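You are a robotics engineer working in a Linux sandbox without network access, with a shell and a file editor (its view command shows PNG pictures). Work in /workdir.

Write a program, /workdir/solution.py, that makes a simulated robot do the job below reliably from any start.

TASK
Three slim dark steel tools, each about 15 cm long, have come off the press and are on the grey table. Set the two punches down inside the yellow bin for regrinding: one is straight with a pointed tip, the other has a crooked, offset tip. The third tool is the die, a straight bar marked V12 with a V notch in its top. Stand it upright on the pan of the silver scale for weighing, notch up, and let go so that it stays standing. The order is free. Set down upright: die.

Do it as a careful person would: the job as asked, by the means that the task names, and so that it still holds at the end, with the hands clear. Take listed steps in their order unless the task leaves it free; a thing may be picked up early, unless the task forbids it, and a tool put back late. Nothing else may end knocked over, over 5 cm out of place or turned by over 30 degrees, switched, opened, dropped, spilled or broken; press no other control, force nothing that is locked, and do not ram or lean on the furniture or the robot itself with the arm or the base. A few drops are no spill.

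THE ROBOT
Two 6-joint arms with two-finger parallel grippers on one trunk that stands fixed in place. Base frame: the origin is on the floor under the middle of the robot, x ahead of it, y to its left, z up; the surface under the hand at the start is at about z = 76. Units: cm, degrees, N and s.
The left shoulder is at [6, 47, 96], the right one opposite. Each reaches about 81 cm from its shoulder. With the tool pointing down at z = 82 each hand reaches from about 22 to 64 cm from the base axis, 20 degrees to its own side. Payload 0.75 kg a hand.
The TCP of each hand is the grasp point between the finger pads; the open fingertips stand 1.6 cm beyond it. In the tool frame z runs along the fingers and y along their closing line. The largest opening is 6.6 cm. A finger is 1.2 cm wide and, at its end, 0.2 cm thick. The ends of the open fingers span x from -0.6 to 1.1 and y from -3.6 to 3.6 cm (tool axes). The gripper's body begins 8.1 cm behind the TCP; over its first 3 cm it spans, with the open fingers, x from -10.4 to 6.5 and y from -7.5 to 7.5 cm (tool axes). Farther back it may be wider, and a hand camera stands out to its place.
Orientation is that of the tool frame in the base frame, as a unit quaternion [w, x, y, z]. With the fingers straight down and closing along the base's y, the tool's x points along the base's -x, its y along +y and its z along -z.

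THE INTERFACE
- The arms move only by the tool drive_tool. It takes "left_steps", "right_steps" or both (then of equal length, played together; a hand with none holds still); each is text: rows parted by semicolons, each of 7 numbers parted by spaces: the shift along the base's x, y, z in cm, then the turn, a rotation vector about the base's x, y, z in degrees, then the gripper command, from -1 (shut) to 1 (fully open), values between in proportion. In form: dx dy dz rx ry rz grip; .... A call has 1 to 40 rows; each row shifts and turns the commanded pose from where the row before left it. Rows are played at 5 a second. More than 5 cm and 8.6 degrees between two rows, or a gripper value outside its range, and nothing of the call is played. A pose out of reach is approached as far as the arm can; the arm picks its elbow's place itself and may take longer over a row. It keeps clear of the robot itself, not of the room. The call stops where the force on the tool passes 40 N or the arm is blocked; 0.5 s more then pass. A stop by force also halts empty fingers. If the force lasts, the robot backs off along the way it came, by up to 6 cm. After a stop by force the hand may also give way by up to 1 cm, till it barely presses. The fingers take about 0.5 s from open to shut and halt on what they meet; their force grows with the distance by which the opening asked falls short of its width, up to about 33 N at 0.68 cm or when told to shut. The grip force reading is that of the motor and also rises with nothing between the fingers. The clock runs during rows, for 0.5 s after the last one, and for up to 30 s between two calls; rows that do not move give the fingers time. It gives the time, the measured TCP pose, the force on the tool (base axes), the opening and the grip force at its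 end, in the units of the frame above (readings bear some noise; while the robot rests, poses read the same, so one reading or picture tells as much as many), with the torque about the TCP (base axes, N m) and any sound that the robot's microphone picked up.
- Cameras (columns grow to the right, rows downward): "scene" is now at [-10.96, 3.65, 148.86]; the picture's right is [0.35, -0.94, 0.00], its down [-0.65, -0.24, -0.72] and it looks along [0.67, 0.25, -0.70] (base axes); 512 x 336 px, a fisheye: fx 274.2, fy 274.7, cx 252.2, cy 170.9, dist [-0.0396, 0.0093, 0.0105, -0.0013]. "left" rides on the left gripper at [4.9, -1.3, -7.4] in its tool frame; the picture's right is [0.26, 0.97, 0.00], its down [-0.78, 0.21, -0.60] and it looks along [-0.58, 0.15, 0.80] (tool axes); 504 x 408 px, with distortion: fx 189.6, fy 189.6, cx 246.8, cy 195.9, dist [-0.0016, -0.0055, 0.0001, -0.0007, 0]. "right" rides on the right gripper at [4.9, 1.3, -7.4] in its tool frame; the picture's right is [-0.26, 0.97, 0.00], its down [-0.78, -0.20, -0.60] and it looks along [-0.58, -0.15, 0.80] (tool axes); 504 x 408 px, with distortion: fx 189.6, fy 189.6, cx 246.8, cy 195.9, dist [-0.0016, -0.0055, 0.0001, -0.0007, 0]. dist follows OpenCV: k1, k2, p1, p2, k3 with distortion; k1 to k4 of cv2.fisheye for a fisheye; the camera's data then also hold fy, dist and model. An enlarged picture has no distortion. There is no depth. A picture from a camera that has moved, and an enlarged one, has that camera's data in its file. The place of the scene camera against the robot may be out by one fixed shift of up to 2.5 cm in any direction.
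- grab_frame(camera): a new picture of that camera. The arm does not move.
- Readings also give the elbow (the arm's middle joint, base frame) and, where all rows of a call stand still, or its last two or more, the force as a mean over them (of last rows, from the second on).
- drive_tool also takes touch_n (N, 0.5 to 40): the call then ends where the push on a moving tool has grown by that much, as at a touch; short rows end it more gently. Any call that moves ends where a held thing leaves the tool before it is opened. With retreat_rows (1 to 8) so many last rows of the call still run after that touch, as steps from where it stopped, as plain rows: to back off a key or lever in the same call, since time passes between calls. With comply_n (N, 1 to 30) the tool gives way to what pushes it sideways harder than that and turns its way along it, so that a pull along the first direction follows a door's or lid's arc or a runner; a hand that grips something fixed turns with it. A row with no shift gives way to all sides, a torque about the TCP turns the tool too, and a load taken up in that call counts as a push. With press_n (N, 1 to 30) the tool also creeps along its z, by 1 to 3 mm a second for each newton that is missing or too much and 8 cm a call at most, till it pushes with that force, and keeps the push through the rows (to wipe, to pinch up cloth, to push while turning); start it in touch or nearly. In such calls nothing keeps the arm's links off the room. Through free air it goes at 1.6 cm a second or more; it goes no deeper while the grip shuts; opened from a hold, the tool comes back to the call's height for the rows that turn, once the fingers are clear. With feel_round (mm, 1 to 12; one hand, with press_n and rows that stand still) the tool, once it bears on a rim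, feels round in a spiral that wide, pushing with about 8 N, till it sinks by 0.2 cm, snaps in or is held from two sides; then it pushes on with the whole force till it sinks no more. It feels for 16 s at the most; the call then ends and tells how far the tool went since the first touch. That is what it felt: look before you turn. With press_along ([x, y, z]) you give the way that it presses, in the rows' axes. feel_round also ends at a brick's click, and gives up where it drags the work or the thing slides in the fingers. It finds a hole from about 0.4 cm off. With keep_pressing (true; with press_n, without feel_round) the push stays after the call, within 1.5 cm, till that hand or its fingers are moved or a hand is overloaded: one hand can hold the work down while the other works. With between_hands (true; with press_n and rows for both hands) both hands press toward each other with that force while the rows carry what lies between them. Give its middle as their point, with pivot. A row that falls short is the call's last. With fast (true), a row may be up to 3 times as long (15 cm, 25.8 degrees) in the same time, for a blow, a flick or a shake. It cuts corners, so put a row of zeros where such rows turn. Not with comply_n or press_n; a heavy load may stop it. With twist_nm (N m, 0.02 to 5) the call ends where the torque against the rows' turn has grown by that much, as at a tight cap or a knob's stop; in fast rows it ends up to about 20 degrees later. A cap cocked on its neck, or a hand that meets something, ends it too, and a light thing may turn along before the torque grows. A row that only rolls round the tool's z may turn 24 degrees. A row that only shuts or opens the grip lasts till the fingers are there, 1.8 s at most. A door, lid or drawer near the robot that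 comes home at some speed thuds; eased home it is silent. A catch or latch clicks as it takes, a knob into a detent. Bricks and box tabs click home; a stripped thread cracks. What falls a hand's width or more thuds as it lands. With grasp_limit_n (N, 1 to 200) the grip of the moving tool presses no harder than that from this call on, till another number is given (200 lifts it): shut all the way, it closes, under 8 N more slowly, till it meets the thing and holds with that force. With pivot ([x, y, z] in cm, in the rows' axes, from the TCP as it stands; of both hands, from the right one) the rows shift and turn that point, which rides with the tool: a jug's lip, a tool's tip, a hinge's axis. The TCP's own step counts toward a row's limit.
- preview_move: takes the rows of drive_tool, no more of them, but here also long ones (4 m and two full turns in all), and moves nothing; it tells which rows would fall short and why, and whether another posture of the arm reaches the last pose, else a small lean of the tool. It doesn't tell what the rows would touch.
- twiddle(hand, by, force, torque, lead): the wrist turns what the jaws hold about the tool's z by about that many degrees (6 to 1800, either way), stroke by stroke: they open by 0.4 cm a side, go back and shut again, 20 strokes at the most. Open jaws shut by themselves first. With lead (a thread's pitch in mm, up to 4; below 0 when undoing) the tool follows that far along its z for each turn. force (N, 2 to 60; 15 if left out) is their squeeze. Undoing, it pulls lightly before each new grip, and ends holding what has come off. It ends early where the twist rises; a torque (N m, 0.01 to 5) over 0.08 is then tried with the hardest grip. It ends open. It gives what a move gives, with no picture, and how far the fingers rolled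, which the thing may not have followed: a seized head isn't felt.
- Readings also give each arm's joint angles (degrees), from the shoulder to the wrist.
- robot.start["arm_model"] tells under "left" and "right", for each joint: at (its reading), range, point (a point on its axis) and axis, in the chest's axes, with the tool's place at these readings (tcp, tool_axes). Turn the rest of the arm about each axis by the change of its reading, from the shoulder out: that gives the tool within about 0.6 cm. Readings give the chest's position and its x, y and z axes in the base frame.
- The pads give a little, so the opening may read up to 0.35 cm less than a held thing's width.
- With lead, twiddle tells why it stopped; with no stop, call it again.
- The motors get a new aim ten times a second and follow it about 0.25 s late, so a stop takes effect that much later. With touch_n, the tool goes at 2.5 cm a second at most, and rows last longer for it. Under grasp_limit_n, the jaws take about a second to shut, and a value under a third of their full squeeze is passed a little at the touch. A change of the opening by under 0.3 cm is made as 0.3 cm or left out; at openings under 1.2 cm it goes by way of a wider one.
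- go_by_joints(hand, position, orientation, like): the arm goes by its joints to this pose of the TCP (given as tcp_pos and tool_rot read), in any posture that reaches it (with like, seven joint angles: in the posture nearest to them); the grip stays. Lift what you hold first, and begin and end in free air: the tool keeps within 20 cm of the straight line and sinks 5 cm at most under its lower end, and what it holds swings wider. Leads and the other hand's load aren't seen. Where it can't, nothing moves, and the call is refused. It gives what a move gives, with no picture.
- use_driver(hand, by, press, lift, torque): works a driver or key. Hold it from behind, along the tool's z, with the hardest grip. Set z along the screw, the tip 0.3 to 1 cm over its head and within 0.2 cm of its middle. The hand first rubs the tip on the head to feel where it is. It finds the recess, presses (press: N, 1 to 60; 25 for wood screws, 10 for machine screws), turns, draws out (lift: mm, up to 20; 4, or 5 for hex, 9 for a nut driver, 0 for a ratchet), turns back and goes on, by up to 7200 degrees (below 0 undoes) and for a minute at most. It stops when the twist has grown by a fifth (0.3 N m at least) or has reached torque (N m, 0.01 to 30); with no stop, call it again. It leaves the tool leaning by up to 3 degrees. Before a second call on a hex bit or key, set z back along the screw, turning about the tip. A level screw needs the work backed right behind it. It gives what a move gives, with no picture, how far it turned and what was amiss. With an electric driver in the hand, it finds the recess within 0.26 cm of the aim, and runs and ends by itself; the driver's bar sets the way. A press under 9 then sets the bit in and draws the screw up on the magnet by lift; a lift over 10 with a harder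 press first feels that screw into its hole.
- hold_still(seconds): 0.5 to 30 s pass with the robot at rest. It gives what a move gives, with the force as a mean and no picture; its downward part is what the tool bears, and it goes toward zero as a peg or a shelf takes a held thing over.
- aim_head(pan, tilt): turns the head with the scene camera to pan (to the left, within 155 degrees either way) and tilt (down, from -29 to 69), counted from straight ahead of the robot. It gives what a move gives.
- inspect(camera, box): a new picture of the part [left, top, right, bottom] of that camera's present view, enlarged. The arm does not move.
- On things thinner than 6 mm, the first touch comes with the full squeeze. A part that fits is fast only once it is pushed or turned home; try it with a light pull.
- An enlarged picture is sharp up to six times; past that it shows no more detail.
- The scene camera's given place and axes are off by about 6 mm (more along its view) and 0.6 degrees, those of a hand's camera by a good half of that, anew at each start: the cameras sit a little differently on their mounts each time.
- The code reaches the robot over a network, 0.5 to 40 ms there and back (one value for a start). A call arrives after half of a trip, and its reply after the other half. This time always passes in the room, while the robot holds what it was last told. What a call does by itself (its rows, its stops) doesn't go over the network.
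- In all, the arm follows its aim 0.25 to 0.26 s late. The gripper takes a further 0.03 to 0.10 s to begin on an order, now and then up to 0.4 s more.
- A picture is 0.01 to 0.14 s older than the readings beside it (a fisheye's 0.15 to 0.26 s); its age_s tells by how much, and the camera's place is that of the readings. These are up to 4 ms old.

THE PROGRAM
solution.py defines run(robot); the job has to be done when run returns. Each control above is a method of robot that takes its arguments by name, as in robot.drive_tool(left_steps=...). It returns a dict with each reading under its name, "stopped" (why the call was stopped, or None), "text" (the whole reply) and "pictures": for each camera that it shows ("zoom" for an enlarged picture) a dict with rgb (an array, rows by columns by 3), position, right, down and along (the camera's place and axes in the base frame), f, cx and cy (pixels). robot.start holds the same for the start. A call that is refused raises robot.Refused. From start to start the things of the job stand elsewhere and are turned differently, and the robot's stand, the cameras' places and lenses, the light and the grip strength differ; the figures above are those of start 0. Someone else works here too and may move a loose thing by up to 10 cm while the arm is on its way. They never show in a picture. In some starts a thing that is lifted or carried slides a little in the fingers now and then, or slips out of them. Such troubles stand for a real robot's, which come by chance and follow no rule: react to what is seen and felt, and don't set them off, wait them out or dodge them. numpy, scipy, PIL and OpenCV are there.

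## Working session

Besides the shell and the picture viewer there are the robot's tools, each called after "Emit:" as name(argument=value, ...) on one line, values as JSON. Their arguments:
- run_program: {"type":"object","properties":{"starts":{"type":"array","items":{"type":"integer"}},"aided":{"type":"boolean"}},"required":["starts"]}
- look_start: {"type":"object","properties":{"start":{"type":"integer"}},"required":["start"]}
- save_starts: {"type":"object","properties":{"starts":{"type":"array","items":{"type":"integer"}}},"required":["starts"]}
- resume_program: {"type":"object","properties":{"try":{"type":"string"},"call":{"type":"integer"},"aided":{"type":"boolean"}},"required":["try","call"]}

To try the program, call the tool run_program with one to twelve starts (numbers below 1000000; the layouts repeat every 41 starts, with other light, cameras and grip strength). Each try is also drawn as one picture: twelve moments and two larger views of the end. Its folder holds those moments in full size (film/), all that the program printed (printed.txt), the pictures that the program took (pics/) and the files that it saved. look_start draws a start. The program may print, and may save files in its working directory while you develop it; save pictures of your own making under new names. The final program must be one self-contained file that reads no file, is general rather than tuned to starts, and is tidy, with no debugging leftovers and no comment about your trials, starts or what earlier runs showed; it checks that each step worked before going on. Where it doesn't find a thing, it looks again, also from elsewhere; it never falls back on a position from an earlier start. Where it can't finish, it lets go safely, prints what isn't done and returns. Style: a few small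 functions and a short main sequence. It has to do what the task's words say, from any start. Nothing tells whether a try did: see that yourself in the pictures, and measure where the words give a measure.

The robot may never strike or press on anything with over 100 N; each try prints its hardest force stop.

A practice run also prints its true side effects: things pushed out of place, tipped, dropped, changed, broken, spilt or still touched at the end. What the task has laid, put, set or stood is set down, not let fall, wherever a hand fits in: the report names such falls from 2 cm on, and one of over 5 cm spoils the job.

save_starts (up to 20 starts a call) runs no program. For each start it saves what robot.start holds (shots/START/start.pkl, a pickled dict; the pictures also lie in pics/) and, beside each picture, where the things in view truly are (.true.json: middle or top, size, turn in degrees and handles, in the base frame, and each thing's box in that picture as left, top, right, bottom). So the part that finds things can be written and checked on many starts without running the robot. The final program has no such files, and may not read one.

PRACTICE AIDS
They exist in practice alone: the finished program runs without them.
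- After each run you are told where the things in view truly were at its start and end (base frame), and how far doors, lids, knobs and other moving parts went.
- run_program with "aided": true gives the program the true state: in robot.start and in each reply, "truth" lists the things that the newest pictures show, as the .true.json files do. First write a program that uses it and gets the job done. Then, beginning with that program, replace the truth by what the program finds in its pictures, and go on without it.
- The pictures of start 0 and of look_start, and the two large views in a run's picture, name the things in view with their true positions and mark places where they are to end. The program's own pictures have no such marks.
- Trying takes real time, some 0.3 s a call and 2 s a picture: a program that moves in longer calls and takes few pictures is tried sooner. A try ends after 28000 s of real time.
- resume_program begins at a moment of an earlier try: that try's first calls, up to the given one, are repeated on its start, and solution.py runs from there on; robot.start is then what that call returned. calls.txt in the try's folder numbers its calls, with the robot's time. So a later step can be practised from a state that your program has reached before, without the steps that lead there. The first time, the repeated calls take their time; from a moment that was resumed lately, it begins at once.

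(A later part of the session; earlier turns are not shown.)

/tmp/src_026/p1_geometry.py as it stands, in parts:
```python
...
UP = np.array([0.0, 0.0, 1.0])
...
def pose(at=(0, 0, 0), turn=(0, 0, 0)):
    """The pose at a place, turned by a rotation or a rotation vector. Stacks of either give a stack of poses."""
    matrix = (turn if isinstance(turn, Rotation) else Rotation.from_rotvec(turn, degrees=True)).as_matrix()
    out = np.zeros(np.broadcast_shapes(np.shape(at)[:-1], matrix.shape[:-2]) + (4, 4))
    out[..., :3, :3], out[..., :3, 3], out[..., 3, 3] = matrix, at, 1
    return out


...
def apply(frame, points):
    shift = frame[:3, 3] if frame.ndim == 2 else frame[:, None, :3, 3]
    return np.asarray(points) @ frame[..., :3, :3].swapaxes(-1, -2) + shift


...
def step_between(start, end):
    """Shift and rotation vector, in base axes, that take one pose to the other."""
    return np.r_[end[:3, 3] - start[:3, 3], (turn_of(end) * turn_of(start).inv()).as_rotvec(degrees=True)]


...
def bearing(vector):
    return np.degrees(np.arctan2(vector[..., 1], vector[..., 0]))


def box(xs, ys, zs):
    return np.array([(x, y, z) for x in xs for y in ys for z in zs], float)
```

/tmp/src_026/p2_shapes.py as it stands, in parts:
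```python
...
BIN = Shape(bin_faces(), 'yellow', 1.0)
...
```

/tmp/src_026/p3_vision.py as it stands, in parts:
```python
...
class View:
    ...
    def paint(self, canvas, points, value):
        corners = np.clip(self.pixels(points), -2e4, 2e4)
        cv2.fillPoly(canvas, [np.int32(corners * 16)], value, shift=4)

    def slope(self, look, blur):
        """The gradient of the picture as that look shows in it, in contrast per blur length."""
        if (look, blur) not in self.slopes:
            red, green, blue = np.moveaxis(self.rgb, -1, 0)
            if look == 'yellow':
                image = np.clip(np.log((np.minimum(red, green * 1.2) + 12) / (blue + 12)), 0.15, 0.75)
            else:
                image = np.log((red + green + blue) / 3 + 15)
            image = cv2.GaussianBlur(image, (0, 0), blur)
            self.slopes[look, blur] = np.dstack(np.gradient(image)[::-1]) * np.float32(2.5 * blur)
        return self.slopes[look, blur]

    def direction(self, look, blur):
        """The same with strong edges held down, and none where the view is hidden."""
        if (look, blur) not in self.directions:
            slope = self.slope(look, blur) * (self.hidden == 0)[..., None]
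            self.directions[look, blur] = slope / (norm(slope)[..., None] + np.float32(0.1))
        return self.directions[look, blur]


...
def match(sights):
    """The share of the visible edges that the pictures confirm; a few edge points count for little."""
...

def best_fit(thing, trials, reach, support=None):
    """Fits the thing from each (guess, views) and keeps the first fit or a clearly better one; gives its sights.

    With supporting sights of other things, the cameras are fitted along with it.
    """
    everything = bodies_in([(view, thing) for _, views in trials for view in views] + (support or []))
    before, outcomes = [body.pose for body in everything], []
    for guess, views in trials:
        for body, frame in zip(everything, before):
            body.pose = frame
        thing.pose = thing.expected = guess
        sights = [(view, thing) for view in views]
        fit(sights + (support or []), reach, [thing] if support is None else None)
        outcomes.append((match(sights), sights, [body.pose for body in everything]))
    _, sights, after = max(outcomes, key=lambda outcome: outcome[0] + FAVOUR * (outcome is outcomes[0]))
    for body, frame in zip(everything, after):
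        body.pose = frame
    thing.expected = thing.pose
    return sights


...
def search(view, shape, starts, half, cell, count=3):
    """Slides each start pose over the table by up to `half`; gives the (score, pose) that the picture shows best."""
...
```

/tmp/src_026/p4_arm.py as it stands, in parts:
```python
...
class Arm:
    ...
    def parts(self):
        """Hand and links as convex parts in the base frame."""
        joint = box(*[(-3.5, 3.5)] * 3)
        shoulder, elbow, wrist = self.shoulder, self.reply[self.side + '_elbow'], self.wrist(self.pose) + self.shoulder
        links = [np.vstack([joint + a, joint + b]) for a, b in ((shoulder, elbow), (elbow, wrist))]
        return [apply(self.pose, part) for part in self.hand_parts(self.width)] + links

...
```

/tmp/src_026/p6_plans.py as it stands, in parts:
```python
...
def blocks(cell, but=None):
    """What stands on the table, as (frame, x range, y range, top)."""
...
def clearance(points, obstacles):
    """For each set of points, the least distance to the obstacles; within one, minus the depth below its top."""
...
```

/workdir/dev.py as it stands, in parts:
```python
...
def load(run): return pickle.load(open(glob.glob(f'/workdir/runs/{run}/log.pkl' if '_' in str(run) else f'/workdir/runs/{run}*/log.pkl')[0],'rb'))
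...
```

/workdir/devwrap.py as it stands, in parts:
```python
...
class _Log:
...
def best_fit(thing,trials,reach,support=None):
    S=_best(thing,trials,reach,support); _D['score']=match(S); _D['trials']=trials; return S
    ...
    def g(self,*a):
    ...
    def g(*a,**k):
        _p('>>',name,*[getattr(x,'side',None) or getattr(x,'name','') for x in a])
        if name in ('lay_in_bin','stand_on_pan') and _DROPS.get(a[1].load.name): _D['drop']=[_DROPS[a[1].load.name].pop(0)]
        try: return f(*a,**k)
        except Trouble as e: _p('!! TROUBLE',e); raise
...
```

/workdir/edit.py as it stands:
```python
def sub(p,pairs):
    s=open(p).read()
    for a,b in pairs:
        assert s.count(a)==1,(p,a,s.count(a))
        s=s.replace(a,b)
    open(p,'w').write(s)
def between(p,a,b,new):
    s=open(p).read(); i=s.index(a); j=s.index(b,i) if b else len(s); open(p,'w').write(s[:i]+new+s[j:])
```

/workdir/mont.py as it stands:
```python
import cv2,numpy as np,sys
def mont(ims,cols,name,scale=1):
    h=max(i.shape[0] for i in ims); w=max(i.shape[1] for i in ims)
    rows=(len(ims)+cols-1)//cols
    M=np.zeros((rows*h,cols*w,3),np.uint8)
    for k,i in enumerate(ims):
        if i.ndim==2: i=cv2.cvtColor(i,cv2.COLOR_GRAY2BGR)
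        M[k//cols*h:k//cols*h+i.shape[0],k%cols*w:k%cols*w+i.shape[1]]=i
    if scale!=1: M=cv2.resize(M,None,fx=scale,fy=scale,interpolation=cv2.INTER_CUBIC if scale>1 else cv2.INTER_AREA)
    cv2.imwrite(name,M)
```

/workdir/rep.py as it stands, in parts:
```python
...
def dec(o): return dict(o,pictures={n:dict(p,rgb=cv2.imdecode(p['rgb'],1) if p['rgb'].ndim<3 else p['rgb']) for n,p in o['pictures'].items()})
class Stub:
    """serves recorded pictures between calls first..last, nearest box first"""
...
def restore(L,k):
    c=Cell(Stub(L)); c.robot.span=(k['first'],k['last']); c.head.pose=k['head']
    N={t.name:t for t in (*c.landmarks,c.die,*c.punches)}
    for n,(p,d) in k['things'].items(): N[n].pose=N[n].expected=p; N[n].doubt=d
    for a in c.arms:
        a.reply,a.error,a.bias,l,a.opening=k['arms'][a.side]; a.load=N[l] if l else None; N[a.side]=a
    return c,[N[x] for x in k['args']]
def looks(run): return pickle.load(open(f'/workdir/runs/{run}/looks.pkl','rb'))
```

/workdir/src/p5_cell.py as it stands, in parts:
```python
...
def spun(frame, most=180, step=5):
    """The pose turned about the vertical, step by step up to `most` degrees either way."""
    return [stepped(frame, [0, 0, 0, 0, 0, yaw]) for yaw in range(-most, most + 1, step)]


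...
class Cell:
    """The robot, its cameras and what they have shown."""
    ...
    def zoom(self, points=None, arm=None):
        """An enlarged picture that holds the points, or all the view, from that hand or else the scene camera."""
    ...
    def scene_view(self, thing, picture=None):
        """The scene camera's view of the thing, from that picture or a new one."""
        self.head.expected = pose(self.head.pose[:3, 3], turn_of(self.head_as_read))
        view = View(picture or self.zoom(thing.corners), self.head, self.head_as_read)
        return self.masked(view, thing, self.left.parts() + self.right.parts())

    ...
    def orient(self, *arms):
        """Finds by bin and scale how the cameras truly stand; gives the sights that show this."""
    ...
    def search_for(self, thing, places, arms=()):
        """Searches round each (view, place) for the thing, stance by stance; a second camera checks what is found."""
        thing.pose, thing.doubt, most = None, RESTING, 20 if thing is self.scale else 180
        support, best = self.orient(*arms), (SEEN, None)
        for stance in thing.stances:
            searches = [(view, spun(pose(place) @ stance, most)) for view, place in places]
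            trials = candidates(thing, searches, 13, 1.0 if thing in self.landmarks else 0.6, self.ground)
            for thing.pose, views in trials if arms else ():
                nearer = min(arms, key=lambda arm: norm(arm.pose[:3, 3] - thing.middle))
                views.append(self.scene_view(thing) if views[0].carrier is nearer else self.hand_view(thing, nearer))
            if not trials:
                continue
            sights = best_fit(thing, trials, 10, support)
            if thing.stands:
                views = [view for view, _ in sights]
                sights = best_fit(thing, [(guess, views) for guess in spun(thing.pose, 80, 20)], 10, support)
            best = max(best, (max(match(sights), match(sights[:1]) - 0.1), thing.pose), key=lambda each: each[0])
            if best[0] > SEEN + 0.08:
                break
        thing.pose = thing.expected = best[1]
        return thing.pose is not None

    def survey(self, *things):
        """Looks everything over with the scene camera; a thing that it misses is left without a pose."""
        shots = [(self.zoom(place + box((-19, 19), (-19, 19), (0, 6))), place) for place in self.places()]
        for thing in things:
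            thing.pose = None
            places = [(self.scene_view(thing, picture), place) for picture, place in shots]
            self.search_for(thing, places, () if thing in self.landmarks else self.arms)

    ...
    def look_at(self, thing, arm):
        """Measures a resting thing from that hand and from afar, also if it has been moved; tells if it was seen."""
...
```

```bash
cd /workdir; grep -v '  orient' runs/030_start182/dbg.txt | awk '{n=substr($0,2)+0} n>=25&&n<=80' | sed 's/  */ /g; s/| TRUE None yaw None tilt None low 0//' | cut -c1-220 | head -40
```

```text
[ 26 5.6] search_for True 0.77 die at [36.8 -5.8 83.5] az -1 lean 0.0 low 76.00 ax [-0. 0.]  5.3s
[ 28 5.6] search_for True 0.67 straight punch at [35.4 36.7 76.7] az 90 lean 90.0 low 76.00  4.3s
[ 30 5.6] search_for True 0.71 offset punch at [31.3 -8.8 76.7] az -89 lean 90.0 low 76.00  4.9s
[ 30 5.6] >> pick right die 
[ 31 27.8] l 23 d [-4.2 23.9 -0.7 3.2 -1.2 -2.2] at [ 30.2 47.5 106.6] q [111. -3. 92. -1.] F [-2. -1. -4.] w 6.6 0.0 
[ 32 28.9] r 3 d [0. 0. 0. 0. 0. 0.] at [ 30. -25. 106.2] q [96. 1. 90. -3.] F [ 2. 2. -1.] w 6.6 0.0 
[ 33 34.0] r 23 d [ -1.9 18.7 -9.6 22.5 -38.7 -43.2] at [28.1 -6.5 97.2] q [ 99. -52. 66. 100.] F [1. 2. 5.] w 6.6 0.0 
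[ 37 34.0] look_at True 0.83 [0.83] die at [36.6 -6.1 83.5] az -1 lean 0.0 low 76.00 ax [-0. 0.]  [ 0.1 0. 0.3 0.5 -1.1 -1.4] 0.8s
[ 38 37.0] r 8 d [ 5. 0.4 -5.6 0.6 3.2 -1.2] at [32.8 -6.2 91.1] q [ 98. -52. 57. 101.] F [ -6. -13. 2.] w 6.6 0.0 
[ 42 37.0] look_at True 0.83 [0.83] die at [36.6 -6.1 83.5] az -3 lean 0.0 low 76.00 ax [0. 0.]  [ 0. -0. 0.4 0.4 -0.7 -1.4] 0.9s
[ 43 40.4] r 10 d [ 3.6 0.1 -2.8 1. -0.6 -2.5] at [36.3 -6.2 88.4] q [ 95. -55. 54. 103.] F [ -6. -14. 4.] w 6.6 0.0 
[ 44 41.1] r 1 d [ 0.3 0. -0.2 0.2 0. -0.1] at [36.5 -6.1 88.1] q [ 95. -55. 53. 104.] F [ -6. -12. 3.] w 6.6 0.1 
[ 45 42.6] r 3 d [0. 0. 0. 0. 0. 0.] at [36.6 -6.1 88.1] q [ 95. -55. 53. 104.] F [ -6. -12. 3.] w 1.48 33.1 
[ 46 44.7] r 8 d [0. 0. 5.5 0. 0. 0. ] at [36.5 -6.3 90.4] q [ 92. -50. 58. 96.] F [ 0. 0. -16.] w 1.48 32.8 
[ 46 44.7] >> stand_on_pan right
[ 46 44.7] >> swing_plumb right
[ 46 44.7] >> carry_to_pan right left
[ 47 46.9] r 27 d [26.7 -5. 4.5 2.6 -1.7 23.8] at [39.3 -8. 96.1] q [ 88. -48. 63. 89.] F [2. 2. 1.] w 0.0 21.9 STOP stopped in row 6 (right hand): the held thing left the tool; the commanded pose is now the 
[ 47 46.9] !! TROUBLE the die left the fingers
[ 47 46.9] !! TROUBLE the die left the fingers
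[ 47 46.9] >> die_on_pan die
[ 48 48.2] r 3 d [0. 0. 0. 0. 0. 0.] at [39.2 -8. 96.1] q [ 87. -47. 63. 89.] F [-2. -4. -1.] w 3.59 0.1 
[ 49 52.4] r 18 d [ -9.3 -17. 9.5 -15. 39.8 51.3] at [ 30.2 -24.9 105.4] q [96. 2. 90. -4.] F [ 4. 5. -2.] w 3.59 0.1 
[ 50 56.9] l 20 d [ 0.2 -22.1 -0.1 0.3 -0.8 -44.8] at [ 30.3 25.5 106.6] q [96. -4. 90. -4.] F [-8. 8. -4.] w 6.6 0.0 
[ 64 56.9] search_for False 0.47 die none 14.5s
[ 65 76.3] l 20 d [ 0.6 21.8 -0.6 0.1 2.8 45.8] at [ 30.9 47.2 106.1] q [110. -2. 92. -0.] F [-6. -2. -4.] w 6.6 0.1 
[ 66 79.4] r 13 d [ -0.5 -12.7 -2.4 8.4 -10.1 -22.7] at [ 29.6 -37.5 103.6] q [122. 1. 74. -2.] F [ 5. 3. -2.] w 3.59 0.0 
[ 78 79.4] search_for False 0.39 die none 3.5s
[ 79 85.8] r 12 d [16.6 -0.9 -0.7 0.2 0.7 -8.6] at [ 45.9 -38.6 103. ] q [94. 1. 72. -4.] F [-14. -2. -6.] w 3.59 0.0 
```

View /workdir/runs/030_start182/film.png

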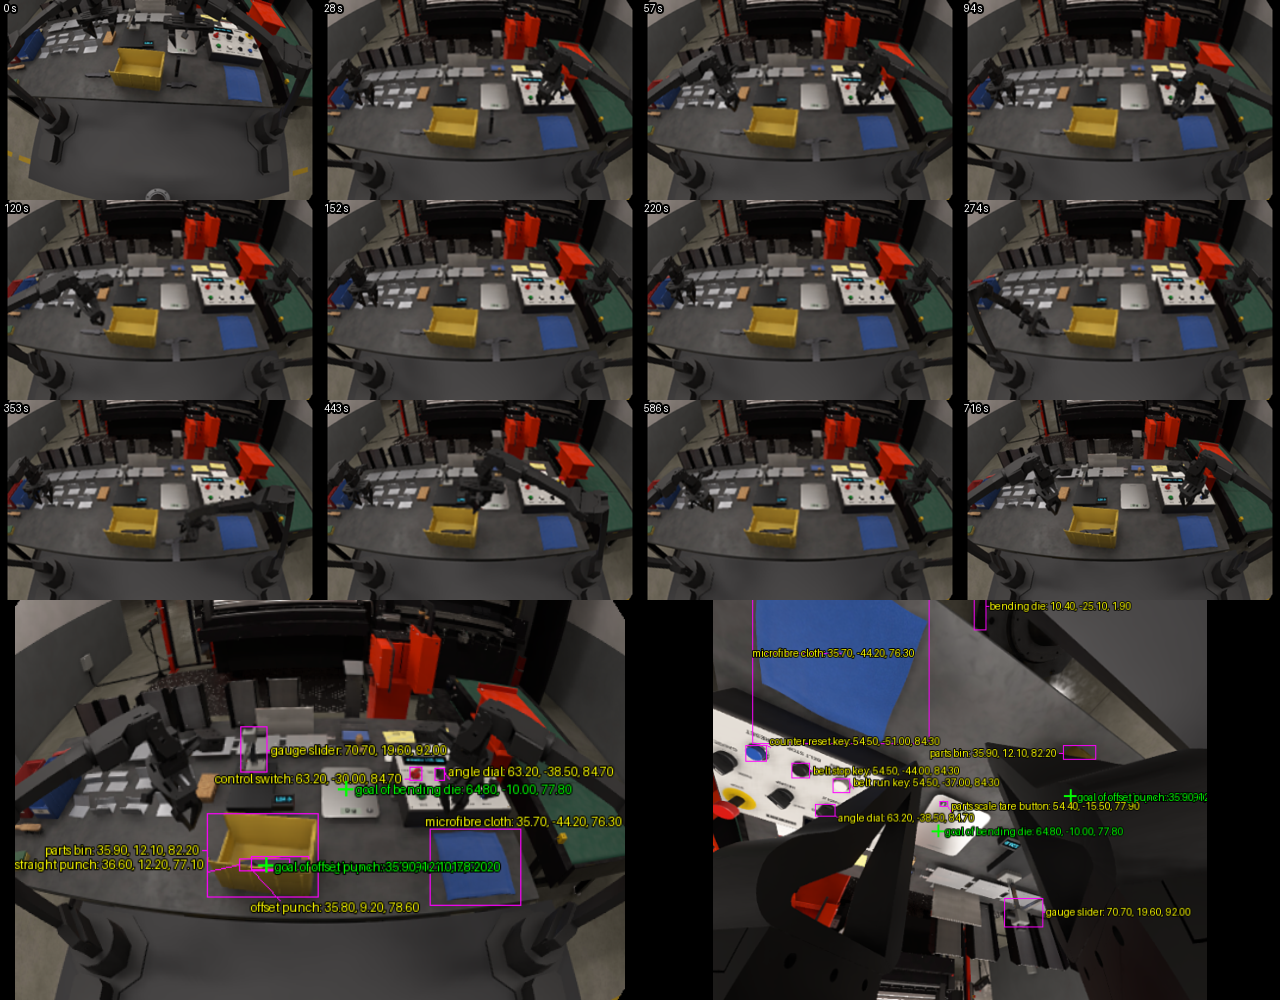

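```bash
cd /workdir; ls runs/030_start197/film runs/030_start182/film | tr '\n' ' '; python3 - <<'E'
from rep import *
L=load('030_start197')
ims=[]
for i in (149,150,151,152):
    n,k,o=L[i]; ims.append((dec(o)['pictures']['zoom']['rgb'][...,::-1]))
    print(i,n,k)
L=load('030_start182')
for i in range(51,65):
    n,k,o=L[i]; print(i,n,k)
for i in (52,53,54):
    ims.append(dec(L[i][2])['pictures']['zoom']['rgb'][...,::-1])
M=np.zeros((1024,2048,3),np.uint8)
for i,im in enumerate(ims):
    im=np.clip(im*1.5,0,255).astype(np.uint8); M[512*(i//4):512*(i//4)+im.shape[0],512*(i%4):512*(i%4)+im.shape[1]]=im
cv2.imwrite('v/a.png',cv2.resize(M,None,fx=.75,fy=.75,interpolation=cv2.INTER_AREA))
E
```

```text
runs/030_start182/film: 00_0s.png 01_28s.png 02_57s.png 03_94s.png 04_120s.png 05_152s.png 06_220s.png 07_274s.png 08_353s.png 09_443s.png 10_586s.png 11_716s.png  runs/030_start197/film: 00_0s.png 01_18s.png 02_38s.png 03_60s.png 04_77s.png 05_105s.png 06_145s.png 07_180s.png 08_217s.png 09_261s.png 10_309s.png 11_363s.png 149 inspect {'camera': 'scene', 'box': [133, 165, 247, 279]}
150 inspect {'camera': 'scene', 'box': [233, 117, 319, 203]}
151 inspect {'camera': 'left', 'box': [0, 0, 504, 408]}
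152 inspect {'camera': 'scene', 'box': [235, 192, 321, 278]}
51 inspect {'camera': 'scene', 'box': [292, 149, 449, 307]}
52 inspect {'camera': 'scene', 'box': [216, 147, 380, 311]}
53 inspect {'camera': 'scene', 'box': [126, 146, 291, 312]}
54 inspect {'camera': 'scene', 'box': [56, 149, 215, 307]}
55 inspect {'camera': 'scene', 'box': [284, 101, 425, 242]}
56 inspect {'camera': 'scene', 'box': [220, 100, 363, 243]}
57 inspect {'camera': 'scene', 'box': [144, 100, 287, 243]}
58 inspect {'camera': 'scene', 'box': [81, 100, 222, 242]}
59 inspect {'camera': 'scene', 'box': [107, 109, 294, 295]}
60 inspect {'camera': 'scene', 'box': [213, 88, 354, 228]}
61 inspect {'camera': 'scene', 'box': [150, 157, 263, 270]}
62 inspect {'camera': 'scene', 'box': [238, 118, 324, 204]}
63 inspect {'camera': 'left', 'box': [0, 0, 504, 408]}
64 inspect {'camera': 'right', 'box': [0, 0, 504, 408]}
```

View /workdir/v/a.png

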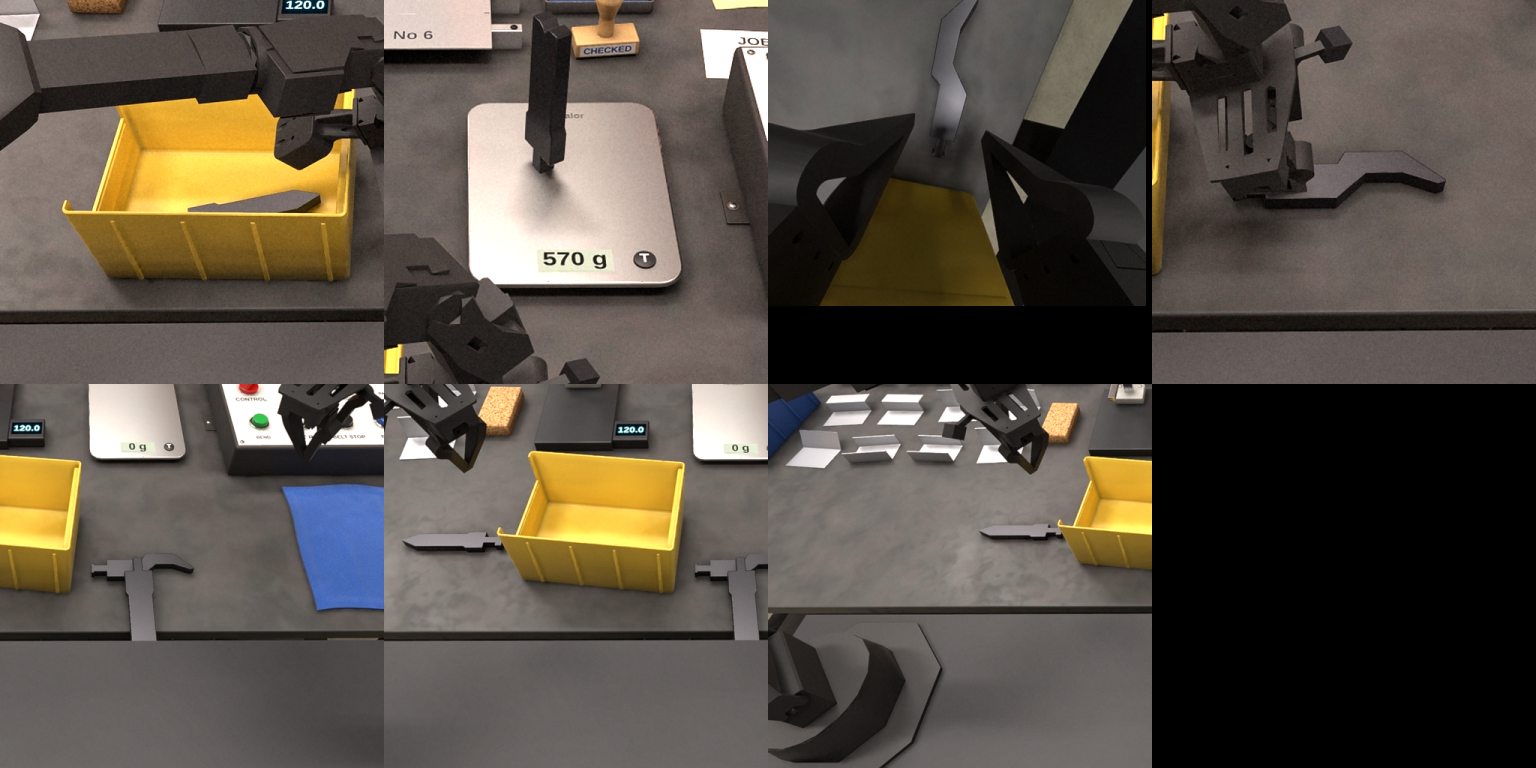

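```bash
cd /workdir; grep -c 'does not get down' runs/0[23]*/dbg.txt | grep -v ':0'; cat > t46.py <<'E'
from rep import *
import re
for run in ('030_start197','030_start119','030_start118'):
    L=load(run); ns=[int(l[1:4]) for l in open(f'runs/{run}/dbg.txt') if 'TROUBLE the left hand does not' in l]
    K=looks(run)
    for n in ns[:2]:
        k=[k for k in K if k['last']<n][-1]; c,a=restore(L,k); c.look_at(*a); arm=c.left
        arm.reply=L[n][2]; T=arm.pose
        print(run,n,'tcp',T[:3,3],'z axis',T[:3,2],'x axis',T[:3,0],'bin',c.bin.pose[:3,3],bearing(c.bin.pose[:3,0]),'err',step_between(arm.read,T))
        for name,part in zip('f1 f2 rail body cam1 cam2 upper fore'.split(),arm.parts()):
            pts=np.vstack([np.linspace(p,q,40) for p in part for q in part])
            print('   ',name,'low %.1f'%pts[:,2].min(),'clear %.1f'%clearance(pts[None],blocks(c))[0])
E
python3 t46.py; grep -v '  orient' runs/030_start119/dbg.txt | grep -B9 -m1 'TROUBLE the left' | sed 's/  */ /g; s/| TRUE None yaw None tilt None low 0//' | cut -c1-170;  grep -v '  orient' runs/030_start118/dbg.txt | grep -B9 -m1 'TROUBLE the left' | sed 's/  */ /g; s/| TRUE None yaw None tilt None low 0//' | cut -c1-170
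```

```text
runs/020_start51/dbg.txt:3
runs/023_start88/dbg.txt:3
runs/023_start91/dbg.txt:1
runs/025_start111/dbg.txt:1
runs/030_start118/dbg.txt:1
runs/030_start119/dbg.txt:7
runs/030_start197/dbg.txt:8
030_start197 157 tcp [31.57 -5.19 79.24] z axis [ 0.01 -0.32 -0.95] x axis [ 0.01 -0.95  0.32] bin [32.56 15.31 76.03] -90.81931125193758 err [-0.08 -0.1   0.4  -2.56  0.07  1.15]
    f1 low 77.5 clear 4.2
    f2 low 77.5 clear 4.1
    rail low 86.1 clear 2.7
    body low 87.7 clear 3.4
    cam1 low 86.6 clear 10.5
    cam2 low 84.7 clear 3.0
    upper low 92.5 clear 15.7
    fore low 94.7 clear 6.4
030_start197 174 tcp [31.98 -5.86 79.58] z axis [ 0.03 -0.36 -0.93] x axis [ 0.02 -0.93  0.36] bin [32.61 15.18 76.03] -90.14770268095386 err [ 0.01 -0.04  0.48 -3.01 -0.85  1.13]
    f1 low 77.8 clear 4.4
    f2 low 77.9 clear 4.3
    rail low 86.1 clear 2.9
    body low 87.8 clear 3.4
    cam1 low 87.1 clear 10.7
    cam2 low 84.5 clear 3.0
    upper low 92.5 clear 15.6
    fore low 94.7 clear 6.5
030_start119 155 tcp [ 31.13 -11.4   77.9 ] z axis [ 0.   -0.59 -0.81] x axis [-0.    0.81 -0.59] bin [38.88  8.7  76.06] -31.24513539118359 err [-0.04 -0.12 -0.92  3.95 -0.49 -3.01]
    f1 low 76.0 clear 5.1
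    f2 low 76.0 clear 9.5
    rail low 82.9 clear 2.7
    body low 84.2 clear 2.0
    cam1 low 79.4 clear 4.8
    cam2 low 88.6 clear 10.1
    upper low 92.5 clear 20.3
    fore low 90.6 clear 2.1
030_start119 171 tcp [ 31.38 -11.25  77.96] z axis [-0.   -0.59 -0.81] x axis [-0.    0.81 -0.59] bin [39.04  8.77 76.06] -31.431575471804365 err [ 0.04 -0.08 -0.86  4.03 -0.3  -3.14]
    f1 low 76.0 clear 5.0
    f2 low 76.0 clear 9.4
    rail low 83.0 clear 2.5
    body low 84.3 clear 1.9
    cam1 low 79.5 clear 4.7
    cam2 low 88.7 clear 9.9
    upper low 92.5 clear 20.4
    fore low 90.6 clear 2.1
030_start118 205 tcp [ 39.23 -13.9   79.45] z axis [ 0.12 -0.71 -0.69] x axis [ 0.17  0.7  -0.69] bin [38.08 11.9  76.06] 179.02649051843187 err [-0.29  0.05 -0.32  1.63  0.19  0.66]
    f1 low 78.1 clear 11.0
    f2 low 77.0 clear 10.9
    rail low 81.7 clear 8.8
    body low 83.7 clear 2.9
    cam1 low 79.1 clear 7.4
    cam2 low 89.2 clear 12.9
    upper low 92.5 clear 13.6
    fore low 89.8 clear 1.4
[141 161.2] l 3 d [0. 0. 0. 0. 0. 0.] at [ 40.4 12. 105.6] q [63. 1. 87. 92.] F [-10. 10. -6.] w 5.38 0.1 
[142 168.4] l 33 d [ -9.1 -23.1 -15.1 -5.8 -40.1 -130.3] at [ 31.3 -10.9 90.5] q [ 61. 24. 51. -40.] F [ 4. -3. 6.] w 5.38 0.1 
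[146 168.4] look_at True 0.76 [0.75, 0.76] offset punch at [ 31.5 -15.2 76.8] az -90 lean 90.0 low 76.00  [ 0. 0.1 -0.9 4.1 -1. -2.4] 0.7s
[147 171.0] l 7 d [-0.3 -0.7 -6.8 -7. -2.3 3.5] at [ 30.9 -11.6 83.9] q [ 73. 36. 31. -52.] F [ 2. -3. 4.] w 5.38 0.1 
[151 171.0] look_at True 0.70 [0.79, 0.71] offset punch at [ 31.8 -15.2 76.8] az -90 lean 90.0 low 76.00  [-0.1 -0.1 -0.9 3.9 -0.6 -3.1] 0.7s
[152 173.1] l 4 d [ 0.5 0.2 -2.8 0.3 -0.7 1.1] at [ 31.2 -11.4 81.1] q [ 74. 38. 27. -55.] F [ 2. -4. 5.] w 5.38 0.0 
[153 175.8] l 20 d [ 0. 0. -2.9 0. 0. 0. ] at [ 31. -11.1 79.4] q [ 74. 39. 26. -56.] F [-4. 7. -1.] w 5.38 0.0 STOP stopped in row 11 (left hand): the force on the tool 
[154 177.9] l 8 d [ 0. 0. -1.1 0. 0. 0. ] at [ 31.1 -11.2 79.3] q [ 74. 40. 26. -57.] F [-3. 7. 6.] w 5.38 0.0 
[155 180.1] l 8 d [ 0. 0. -1.1 0. 0. 0. ] at [ 31.2 -11.3 78.8] q [ 74. 42. 25. -58.] F [-4. 8. 9.] w 5.38 0.0 
[155 180.1] !! TROUBLE the left hand does not get down
[191 249.9] l 3 d [0. 0. 0. 0. 0. 0.] at [ 35.7 -10.2 82.8] q [ 74. 53. 28. -75.] F [0. 2. 4.] w 5.39 0.1 
[192 254.1] l 18 d [ 2.9 -3. 7.6 -3.8 -14.5 -0.3] at [ 38.7 -13.2 90.6] q [ 65. 41. 26. -71.] F [ 3. -2. 5.] w 5.39 0.1 
[196 254.1] look_at True 0.69 [0.69] offset punch at [ 39.6 -17.1 76.8] az -91 lean 90.0 low 76.00  [-0.1 0.5 -0.1 2.3 1.4 0.9] 0.9s
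[197 257.2] l 8 d [ 0.6 -0.7 -7.5 2.9 2.1 -0.6] at [ 38.8 -13.8 82.6] q [ 60. 43. 26. -74.] F [-14. 17. 5.] w 5.39 0.1 
[201 257.2] look_at True 0.76 [0.76] offset punch at [ 39.6 -17.7 76.8] az -92 lean 90.0 low 76.00  [-0.3 0. -0.3 1.6 0.2 0.7] 0.8s
[202 259.3] l 3 d [ 0.6 -0.2 -1.9 0.2 1.1 0.2] at [ 39.5 -14. 80.7] q [ 57. 43. 26. -74.] F [-13. 18. 6.] w 5.39 0.1 
[203 261.1] l 19 d [ 0. 0. -2.8 0. 0. 0. ] at [ 39.4 -13.9 79.8] q [ 57. 44. 26. -75.] F [ 2. -5. -2.] w 5.39 0.1 STOP stopped in row 6 (left hand): the force on the tool
[204 262.8] l 14 d [ 0. 0. -2. 0. 0. 0.] at [ 39.4 -13.9 79.8] q [ 57. 44. 26. -74.] F [-6. 7. 3.] w 5.39 0.0 STOP stopped in row 6 (left hand): the force on the tool cha
[205 265.0] l 14 d [ 0. 0. -2. 0. 0. 0.] at [ 39.5 -14. 79.8] q [ 56. 45. 26. -75.] F [ 5. -8. -1.] w 5.39 0.0 STOP stopped in row 8 (left hand): the force on the tool ch
[205 265.0] !! TROUBLE the left hand does not get down
```

```bash
cd /workdir; ls shots | tr '\n' ' '; cat > t47.py <<'E'
from rep import *
import re,os
Y={}
for s in os.listdir('shots'):
    for f in glob.glob(f'shots/{s}/**/*.true.json',recursive=True):
        J=json.load(open(f))
        for t in (J if isinstance(J,list) else J.get('things',J.get('truth'))):
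            if t['name']=='parts bin': Y[int(s)%41]=t['yaw']-90
print(len(Y))
json.dump(Y,open('/tmp/binyaw.json','w'))
for run in sorted(os.listdir('runs')):
    if not os.path.exists(f'runs/{run}/dbg.txt') or run<'015': continue
    for l in open(f'runs/{run}/dbg.txt'):
        m=re.search(r'search_for True (\S+) bin at .*? az (\S+)',l)
        if m:
            lay=int(run.split('start')[1])%41
            if lay in Y and abs((float(m[2])-Y[lay]+180)%360-180)>20: print(run,lay,m[1],m[2],Y[lay])
            break
E
python3 t47.py
```

```text
0 1 10 11 12 13 14 15 16 17 18 19 2 20 21 22 23 24 25 26 27 28 29 3 30 31 32 33 34 35 36 37 38 39 4 5 6 7 8 9 40
030_start197 33 0.75 -91 89.0
```

```bash
cd /workdir; export OMP_NUM_THREADS=1 OPENBLAS_NUM_THREADS=1; cat > t48.py <<'E'
from rep import *
import dev,os,sys
_b=best_fit
def bf(thing,trials,reach,support=None):
    if thing.name=='bin' and len(trials)>1 and 'first' not in ST:
        ST['first']=[(round(bearing(g[:3,0])),round(float(match(_b(thing,[(g,v)],reach,None))),2)) for g,v in trials]
    return _b(thing,trials,reach,support)
dev.best_fit=bf
Y=json.load(open('/tmp/binyaw.json'))
for run in ['030_start197']+[r for r in sorted(os.listdir('runs')) if r[:3] in ('023','024','025','026','030')]:
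    L=load(run); ST={}
    n0=[i for i,(n,k,o) in enumerate(L) if n=='inspect'][0]
    c=Cell(Stub(L)); c.robot.span=(n0,n0+7)
    for a in c.arms: a.reply=L[n0][2] if 'left_tcp_pos' in L[n0][2] else a.reply
    c.survey(c.bin); p=c.bin.pose
    k=[k for k in L[n0:n0+8]]
    v=c.scene_view(c.bin,c.zoom(p[:3,3]+box((-19,19),(-19,19),(0,6))))
    a=match(_b(c.bin,[(p,[v])],10)); b=match(_b(c.bin,[(p@pose(turn=180*UP),[v])],10))
    print(run,'true',Y.get(str(int(run.split('start')[1])%41)),'found %.0f'%bearing(p[:3,0]),'%.2f flipped %.2f'%(a,b),ST.get('first'),flush=True)
E
timeout 550 python3 t48.py 2>&1 | cut -c1-150 | head -62
```

```text
030_start197 true 89.0 found -91 0.75 flipped 0.78 [(-90, 0.46), (90, 0.34)]
023_start82 true -204.0 found 157 0.75 flipped 0.65 None
023_start83 true -88.0 found -89 0.81 flipped 0.64 [(-90, 0.73), (-90, 0.75), (90, 0.66), (90, 0.64)]
023_start84 true -196.0 found 164 0.76 flipped 0.61 None
023_start85 true -186.0 found 173 0.80 flipped 0.66 [(175, 0.75), (-5, 0.62)]
023_start86 true -87.0 found -88 0.77 flipped 0.58 None
023_start87 true -92.0 found -92 0.79 flipped 0.62 None
023_start88 true 14.0 found 14 0.80 flipped 0.74 [(15, 0.58), (15, 0.57), (-165, 0.55), (-165, 0.56)]
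023_start89 true 21.0 found 21 0.77 flipped 0.70 [(20, 0.71), (-160, 0.66)]
023_start90 true -103.0 found -103 0.78 flipped 0.66 [(-105, 0.61), (75, 0.5)]
023_start91 true -186.0 found 174 0.77 flipped 0.62 [(175, 0.64), (-5, 0.51)]
023_start92 true -178.0 found -178 0.78 flipped 0.64 [(-180, 0.65), (0, 0.54)]
023_start93 true 11.0 found 11 0.79 flipped 0.69 [(10, 0.59), (-170, 0.54)]
024_start100 true 84.0 found 84 0.80 flipped 0.75 [(85, 0.68), (-95, 0.62)]
024_start101 true -183.0 found 177 0.61 flipped 0.51 [(175, 0.31), (-5, 0.39)]
024_start102 true -7.0 found -6 0.77 flipped 0.69 [(-10, 0.55), (170, 0.53)]
024_start103 true 84.0 found 85 0.79 flipped 0.69 [(85, 0.59), (-95, 0.59)]
024_start104 true -9.0 found -9 0.72 flipped 0.61 [(-10, 0.71), (170, 0.6)]
024_start105 true -86.0 found -86 0.78 flipped 0.58 [(-85, 0.46), (95, 0.38)]
024_start94 true -194.0 found 166 0.80 flipped 0.66 None
024_start95 true -98.0 found -99 0.82 flipped 0.71 [(-100, 0.66), (80, 0.54)]
024_start96 true -20.0 found -20 0.79 flipped 0.70 [(-20, 0.52), (160, 0.48)]
024_start97 true -187.0 found 173 0.81 flipped 0.65 None
024_start98 true -85.0 found -85 0.73 flipped 0.55 [(-85, 0.52), (95, 0.31)]
024_start99 true 5.0 found 5 0.77 flipped 0.68 [(5, 0.65), (5, 0.68), (-175, 0.68)]
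025_start106 true -169.0 found -169 0.72 flipped 0.61 [(-170, 0.45), (10, 0.42)]
025_start107 true 0.0 found 0 0.78 flipped 0.68 [(0, 0.53), (-180, 0.53)]
025_start108 true -86.0 found -86 0.77 flipped 0.64 [(-85, 0.77), (95, 0.63)]
025_start109 true -4.0 found -3 0.76 flipped 0.75 [(-5, 0.66), (175, 0.64)]
025_start110 true -5.0 found -5 0.78 flipped 0.76 [(-5, 0.51), (175, 0.53)]
025_start111 true -24.0 found -24 0.78 flipped 0.70 [(-25, 0.73), (155, 0.65)]
025_start112 true 10.0 found 10 0.70 flipped 0.60 [(10, 0.64), (-170, 0.55)]
025_start113 true -180.0 found 180 0.75 flipped 0.61 [(-180, 0.45), (0, 0.42)]
025_start114 true -11.0 found -11 0.77 flipped 0.71 [(-10, 0.71), (170, 0.67)]
025_start115 true 89.0 found 89 0.78 flipped 0.75 [(90, 0.73), (-90, 0.71)]
025_start116 true -16.0 found -16 0.81 flipped 0.73 [(-15, 0.79), (165, 0.69)]
025_start117 true 17.0 found 16 0.78 flipped 0.79 [(15, 0.74), (-165, 0.74)]
026_start102 true -7.0 found -6 0.76 flipped 0.68 [(-10, 0.52), (175, 0.54)]
026_start111 true -24.0 found -24 0.78 flipped 0.70 [(-25, 0.73), (155, 0.65)]
026_start124 true -88.0 found -88 0.81 flipped 0.58 [(-85, 0.81), (95, 0.58)]
026_start127 true -87.0 found -88 0.75 flipped 0.55 [(-90, 0.62), (90, 0.54)]
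026_start135 true -194.0 found 166 0.80 flipped 0.66 None
026_start140 true 5.0 found -175 0.76 flipped 0.75 [(-175, 0.56), (5, 0.54), (-175, 0.57), (5, 0.55), (-85, 0.5)]
026_start142 true -183.0 found 176 0.60 flipped 0.46 [(170, 0.3), (-90, 0.42)]
026_start149 true -86.0 found -85 0.78 flipped 0.61 [(-85, 0.72), (95, 0.6)]
026_start151 true -5.0 found -5 0.75 flipped 0.72 [(-5, 0.47), (175, 0.49)]
026_start152 true -24.0 found -24 0.79 flipped 0.72 [(155, 0.52), (-25, 0.51)]
026_start155 true -11.0 found 170 0.73 flipped 0.74 [(170, 0.57), (-10, 0.56)]
026_start156 true 89.0 found 88 0.78 flipped 0.75 [(90, 0.61), (-90, 0.59)]
030_start118 true -181.0 found 179 0.77 flipped 0.63 [(-180, 0.66), (0, 0.56)]
030_start119 true -32.0 found -32 0.78 flipped 0.69 [(-30, 0.7), (150, 0.67)]
030_start120 true -197.0 found 164 0.74 flipped 0.60 [(165, 0.61), (-15, 0.56)]
030_start121 true 37.0 found -143 0.80 flipped 0.78 [(-140, 0.62), (35, 0.58)]
030_start140 true 5.0 found -175 0.76 flipped 0.74 [(-175, 0.56), (5, 0.56), (-180, 0.54), (-90, 0.47)]
030_start152 true -24.0 found -24 0.79 flipped 0.72 [(155, 0.51), (-25, 0.51)]
030_start165 true -88.0 found -88 0.81 flipped 0.58 [(-90, 0.65), (-90, 0.66), (95, 0.57), (90, 0.58)]
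030_start167 true -186.0 found 173 0.79 flipped 0.68 [(175, 0.77), (-5, 0.65)]
030_start181 true 5.0 found -175 0.76 flipped 0.76 [(-175, 0.73), (-175, 0.71), (5, 0.73), (5, 0.71)]
030_start182 true 84.0 found 84 0.78 flipped 0.74 [(85, 0.45), (-95, 0.51)]
030_start186 true -9.0 found -9 0.71 flipped 0.60 [(-10, 0.5), (170, 0.46)]
030_start197 true 89.0 found -91 0.75 flipped 0.78 [(-90, 0.46), (90, 0.34)]
```

```bash
cd /workdir; export OMP_NUM_THREADS=1 OPENBLAS_NUM_THREADS=1; cat > t49.py <<'E'
from rep import *
import dev,os,sys,re
Y=json.load(open('/tmp/binyaw.json'))
def mismatch(v,frame):
    m=np.zeros_like(v.hidden)
    for f in BIN.faces: v.paint(m,apply(frame,f),1)
    r,g,b=np.moveaxis(v.rgb,-1,0); yel=np.log((np.minimum(r,g*1.2)+12)/(b+12))>0.45
    return m,yel
for run in [r for r in sorted(os.listdir('runs')) if r[:3] in ('023','024','025','026','030')][int(sys.argv[1])::2]:
    L=load(run); lay=str(int(run.split('start')[1])%41)
    if lay not in Y: continue
    ev=[(int(l[1:4]),l) for l in open(f'runs/{run}/dbg.txt') if 'search_for' in l]
    nb,lb=ev[0]; ns,ls=ev[1]; nd=ev[2][0]
    c=Cell(Stub(L)); c.robot.span=(nd-6,nd+1)
    for a in c.arms: a.reply=[o for _,_,o in L[:nb] if 'left_tcp_pos' in o][-1]
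    g=lambda l:np.array(re.search(r'at \[(.*?)\] az (\S+)',l).group(1).split(),float)
    c.bin.pose=c.bin.expected=pose(g(lb),Y[lay]*UP); c.scale.pose=c.scale.expected=pose(g(ls))
    c.robot.span=(ns+1,nd)
    S=c.orient(*c.arms); p=c.bin.pose
    views=[v for v,t in S if t is c.bin]; sup=[s for s in S if s[1] is not c.bin]
    out=[]; sil=[]
    B=[(b,b.pose) for b in (c.head,*c.arms,c.scale)]
    for guess in (p,p@pose(turn=180*UP)):
        for b,f in B: b.pose=f
        s=best_fit(c.bin,[(guess,views)],8,sup); out.append([match(s)]+[match([x]) for x in s])
        sil.append([mismatch(v,c.bin.pose) for v in views])
    out=np.array(out)
    mm=[[int(((m>0)^y)[(v.hidden==0)&(cv2.dilate(m,np.ones((41,41),np.uint8))>0)].sum()) for (m,y),v in zip(s,views)] for s in sil]
    print(run,Y[lay],'margin',np.round(out[0]-out[1],2),'mism',mm,flush=True)
E
(python3 t49.py 0 > /tmp/l0.txt 2>&1 &) ; timeout 570 python3 t49.py 1 > /tmp/l1.txt 2>&1; sleep 8; cat /tmp/l?.txt | sed 's/  */ /g; s/\[ /[/' | sort -t'[' -k2 -g | cut -c1-130 | head -40
```

```text
025_start108 -86.0 margin [0.03 0.09 -0.03 0. ] mism [[1723, 146, 0], [5147, 171, 0]]
023_start86 -87.0 margin [0.04 0.1 -0.03 -0.01] mism [[1626, 192, 67], [5136, 161, 47]]
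023_start90 -103.0 margin [0.04 0.13 -0.04 0. ] mism [[2052, 136, 0], [6635, 140, 0]]
025_start107 0.0 margin [0.04 0.06 -0. 0.06] mism [[1548, 238, 379], [10224, 992, 589]]
026_start127 -87.0 margin [0.04 0.1 -0.02 0.01] mism [[1974, 208, 50], [5299, 196, 62]]
026_start149 -86.0 margin [0.04 0.1 -0.04 0. ] mism [[1824, 150, 0], [5425, 105, 0]]
030_start119 -32.0 margin [0.04 0.02 0.06 0.08] mism [[1001, 204, 440], [6754, 1210, 444]]
026_start152 -24.0 margin [0.05 0.05 -0.01 0.21] mism [[1290, 257, 363], [7764, 1074, 457]]
026_start156 89.0 margin [0.05 0.05 0.04 0. ] mism [[1250, 131, 0], [6551, 126, 0]]
030_start121 37.0 margin [0.05 0.04 0.07 0.08] mism [[540, 151, 379], [2917, 313, 962]]
030_start165 -88.0 margin [0.05 0.12 -0.02 0.01] mism [[1619, 168, 568], [4951, 580, 566]]
030_start197 89.0 margin [0.05 0.03 0.05 0. ] mism [[1333, 104, 0], [6604, 128, 0]]
023_start83 -88.0 margin [0.06 0.14 -0.01 0. ] mism [[1606, 187, 591], [4871, 605, 573]]
023_start87 -92.0 margin [0.06 0.12 -0.01 0.01] mism [[1759, 113, 134], [5003, 152, 121]]
023_start89 21.0 margin [0.06 0.11 0.04 -0.03] mism [[1009, 224, 162], [9203, 646, 204]]
024_start100 84.0 margin [0.06 0.06 0.06 0. ] mism [[1275, 213, 1], [6015, 149, 0]]
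024_start95 -98.0 margin [0.06 0.13 -0.03 -0. ] mism [[1227, 274, 272], [4984, 549, 273]]
024_start98 -85.0 margin [0.06 0.1 0.01 0.01] mism [[2034, 523, 284], [5976, 569, 273]]
025_start111 -24.0 margin [0.06 0.05 -0.02 0.29] mism [[1005, 229, 437], [7383, 1088, 540]]
025_start115 89.0 margin [0.06 0.04 0.07 0. ] mism [[1500, 137, 0], [6225, 137, 0]]
025_start116 -16.0 margin [0.06 0.03 0.09 0.11] mism [[1010, 198, 251], [8646, 1152, 431]]
026_start111 -24.0 margin [0.06 0.04 -0.01 0.25] mism [[1193, 272, 439], [7638, 1135, 538]]
026_start124 -88.0 margin [0.06 0.17 -0.03 0. ] mism [[1300, 143, 557], [4720, 699, 576]]
030_start152 -24.0 margin [0.06 0.04 0.02 0.22] mism [[1214, 203, 385], [7750, 1047, 448]]
024_start99 5.0 margin [0.07 0.1 0.05 0.07] mism [[898, 194, 291], [11705, 971, 580]]
025_start114 -11.0 margin [0.08 0.05 0.09 0.14] mism [[1418, 290, 219], [9300, 1107, 536]]
026_start155 -11.0 margin [0.08 0.03 0.11 0.15] mism [[1377, 266, 232], [9246, 1173, 518]]
030_start140 5.0 margin [0.08 0.15 0.04 0.04] mism [[968, 176, 308], [11913, 905, 555]]
030_start181 5.0 margin [0.08 0.14 0.02 0.05] mism [[1002, 188, 290], [11942, 945, 530]]
023_start88 14.0 margin [0.09 0.1 0.07 0.08] mism [[899, 283, 85], [9215, 679, 617]]
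024_start102 -7.0 margin [0.09 0.09 0.05 0.15] mism [[505, 322, 305], [2963, 1039, 596]]
024_start104 -9.0 margin [0.09 0.06 0.12 0. ] mism [[3745, 634, 0], [10990, 2076, 0]]
024_start105 -86.0 margin [0.09 0.17 0.03 -0. ] mism [[1092, 163, 555], [5107, 605, 532]]
024_start96 -20.0 margin [0.09 0.05 0.08 0.15] mism [[1298, 298, 258], [7631, 1168, 281]]
025_start109 -4.0 margin [0.09 0.08 0.05 0.13] mism [[1520, 161, 369], [11141, 886, 887]]
025_start117 17.0 margin [0.09 0.08 0.11 0.07] mism [[887, 193, 327], [9693, 676, 836]]
026_start140 5.0 margin [0.09 0.16 0.05 0.04] mism [[949, 198, 307], [11891, 917, 549]]
026_start151 -5.0 margin [0.09 0.16 -0.06 0.14] mism [[1585, 322, 415], [11069, 975, 786]]
023_start93 11.0 margin [0.1 0.12 0.07 0.07] mism [[937, 229, 393], [10098, 752, 886]]
024_start103 84.0 margin [0.1 0.14 0.06 0.01] mism [[1136, 397, 246], [5267, 666, 252]]
```

```bash
cd /workdir; export OMP_NUM_THREADS=1 OPENBLAS_NUM_THREADS=1; python3 - <<'E'
from edit import *
between('src/p3_vision.py','    def slope(self, look, blur):','    def direction',
'''    def image(self, look):
        """The picture as that look shows in it: yellowness (positive where yellow) or else brightness."""
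        red, green, blue = np.moveaxis(self.rgb, -1, 0)
        if look == 'yellow':
            return np.clip(np.log((np.minimum(red, green * 1.2) + 12) / (blue + 12)) - 0.45, -0.3, 0.3)
        return np.log((red + green + blue) / 3 + 15)

    def slope(self, look, blur):
        """The gradient of that image, in contrast per blur length."""
        if (look, blur) not in self.slopes:
            image = cv2.GaussianBlur(self.image(look), (0, 0), blur)
            self.slopes[look, blur] = np.dstack(np.gradient(image)[::-1]) * np.float32(2.5 * blur)
        return self.slopes[look, blur]

''')
sub('src/p3_vision.py',[('''def best_fit(thing, trials''','''def bin_overlap(view, frame):
    """How well the bin's silhouette at that pose covers the yellow in the picture; it tells the bin's ends apart."""
    silhouette = np.zeros_like(view.hidden)
    for face in BIN.faces:
        view.paint(silhouette, apply(frame, face), 1)
    return view.image('yellow')[silhouette > view.hidden].sum()


def best_fit(thing, trials''')])
sub('src/p5_cell.py',[('''            if thing.stands:
                views = [view for view, _ in sights]
                sights = best_fit(thing, [(guess, views) for guess in spun(thing.pose, 80, 20)], 10, support)
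''','''            views = [view for view, _ in sights]
            if thing.stands:
                best_fit(thing, [(guess, views) for guess in spun(thing.pose, 80, 20)], 10, support)
            elif thing is self.bin:
                best_fit(thing, [(max(spun(thing.pose, step=180), key=partial(bin_overlap, views[0])), views)], 10)
''')])
E
cat > t50.py <<'E'
from rep import *
import dev,os,sys,re
Y=json.load(open('/tmp/binyaw.json'))
for run in [r for r in sorted(os.listdir('runs')) if r[:3] in ('022','023','024','025','026','030')][int(sys.argv[1])::2]:
    L=load(run); lay=str(int(run.split('start')[1])%41)
    if lay not in Y: continue
    n0=[i for i,(n,k,o) in enumerate(L) if n=='inspect'][0]
    c=Cell(Stub(L)); c.robot.span=(n0,n0+7)
    for a in c.arms: a.reply=[o for _,_,o in L[:n0+1] if 'left_tcp_pos' in o][-1]
    c.survey(c.bin); p=c.bin.pose
    v=c.scene_view(c.bin,c.zoom(p[:3,3]+box((-19,19),(-19,19),(0,6))))
    t=pose(p[:3,3],Y[lay]*UP); F=pose(turn=180*UP); out=[]
    for g,s in ((t,1),(t@F,-1)):
        best_fit(c.bin,[(g,[v])],10); out.append(s*(bin_overlap(v,c.bin.pose)-bin_overlap(v,c.bin.pose@F)))
    print('%.0f'%min(out),run,'err %.0f'%((bearing(p[:3,0])-Y[lay]+180)%360-180),np.round(out),flush=True)
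E
(python3 t50.py 0 > /tmp/l0.txt 2>&1 &) ; timeout 570 python3 t50.py 1 > /tmp/l1.txt 2>&1; sleep 8; cat /tmp/l?.txt | wc -l; cat /tmp/l?.txt | sort -g | cut -c1-130 | head -12;  cat /tmp/l?.txt | awk '$4>3||$4<-3'
```

```text
64
361 024_start103 err 1 [437. 361.]
420 024_start105 err -0 [427. 420.]
468 026_start127 err -1 [502. 468.]
469 023_start87 err -0 [519. 469.]
500 023_start86 err -1 [528. 500.]
509 024_start98 err -0 [531. 509.]
519 024_start95 err -1 [524. 519.]
546 024_start100 err 0 [564. 546.]
546 025_start108 err 0 [561. 546.]
559 026_start149 err 1 [609. 559.]
597 023_start83 err -1 [619. 597.]
600 026_start124 err 0 [629. 600.]
```

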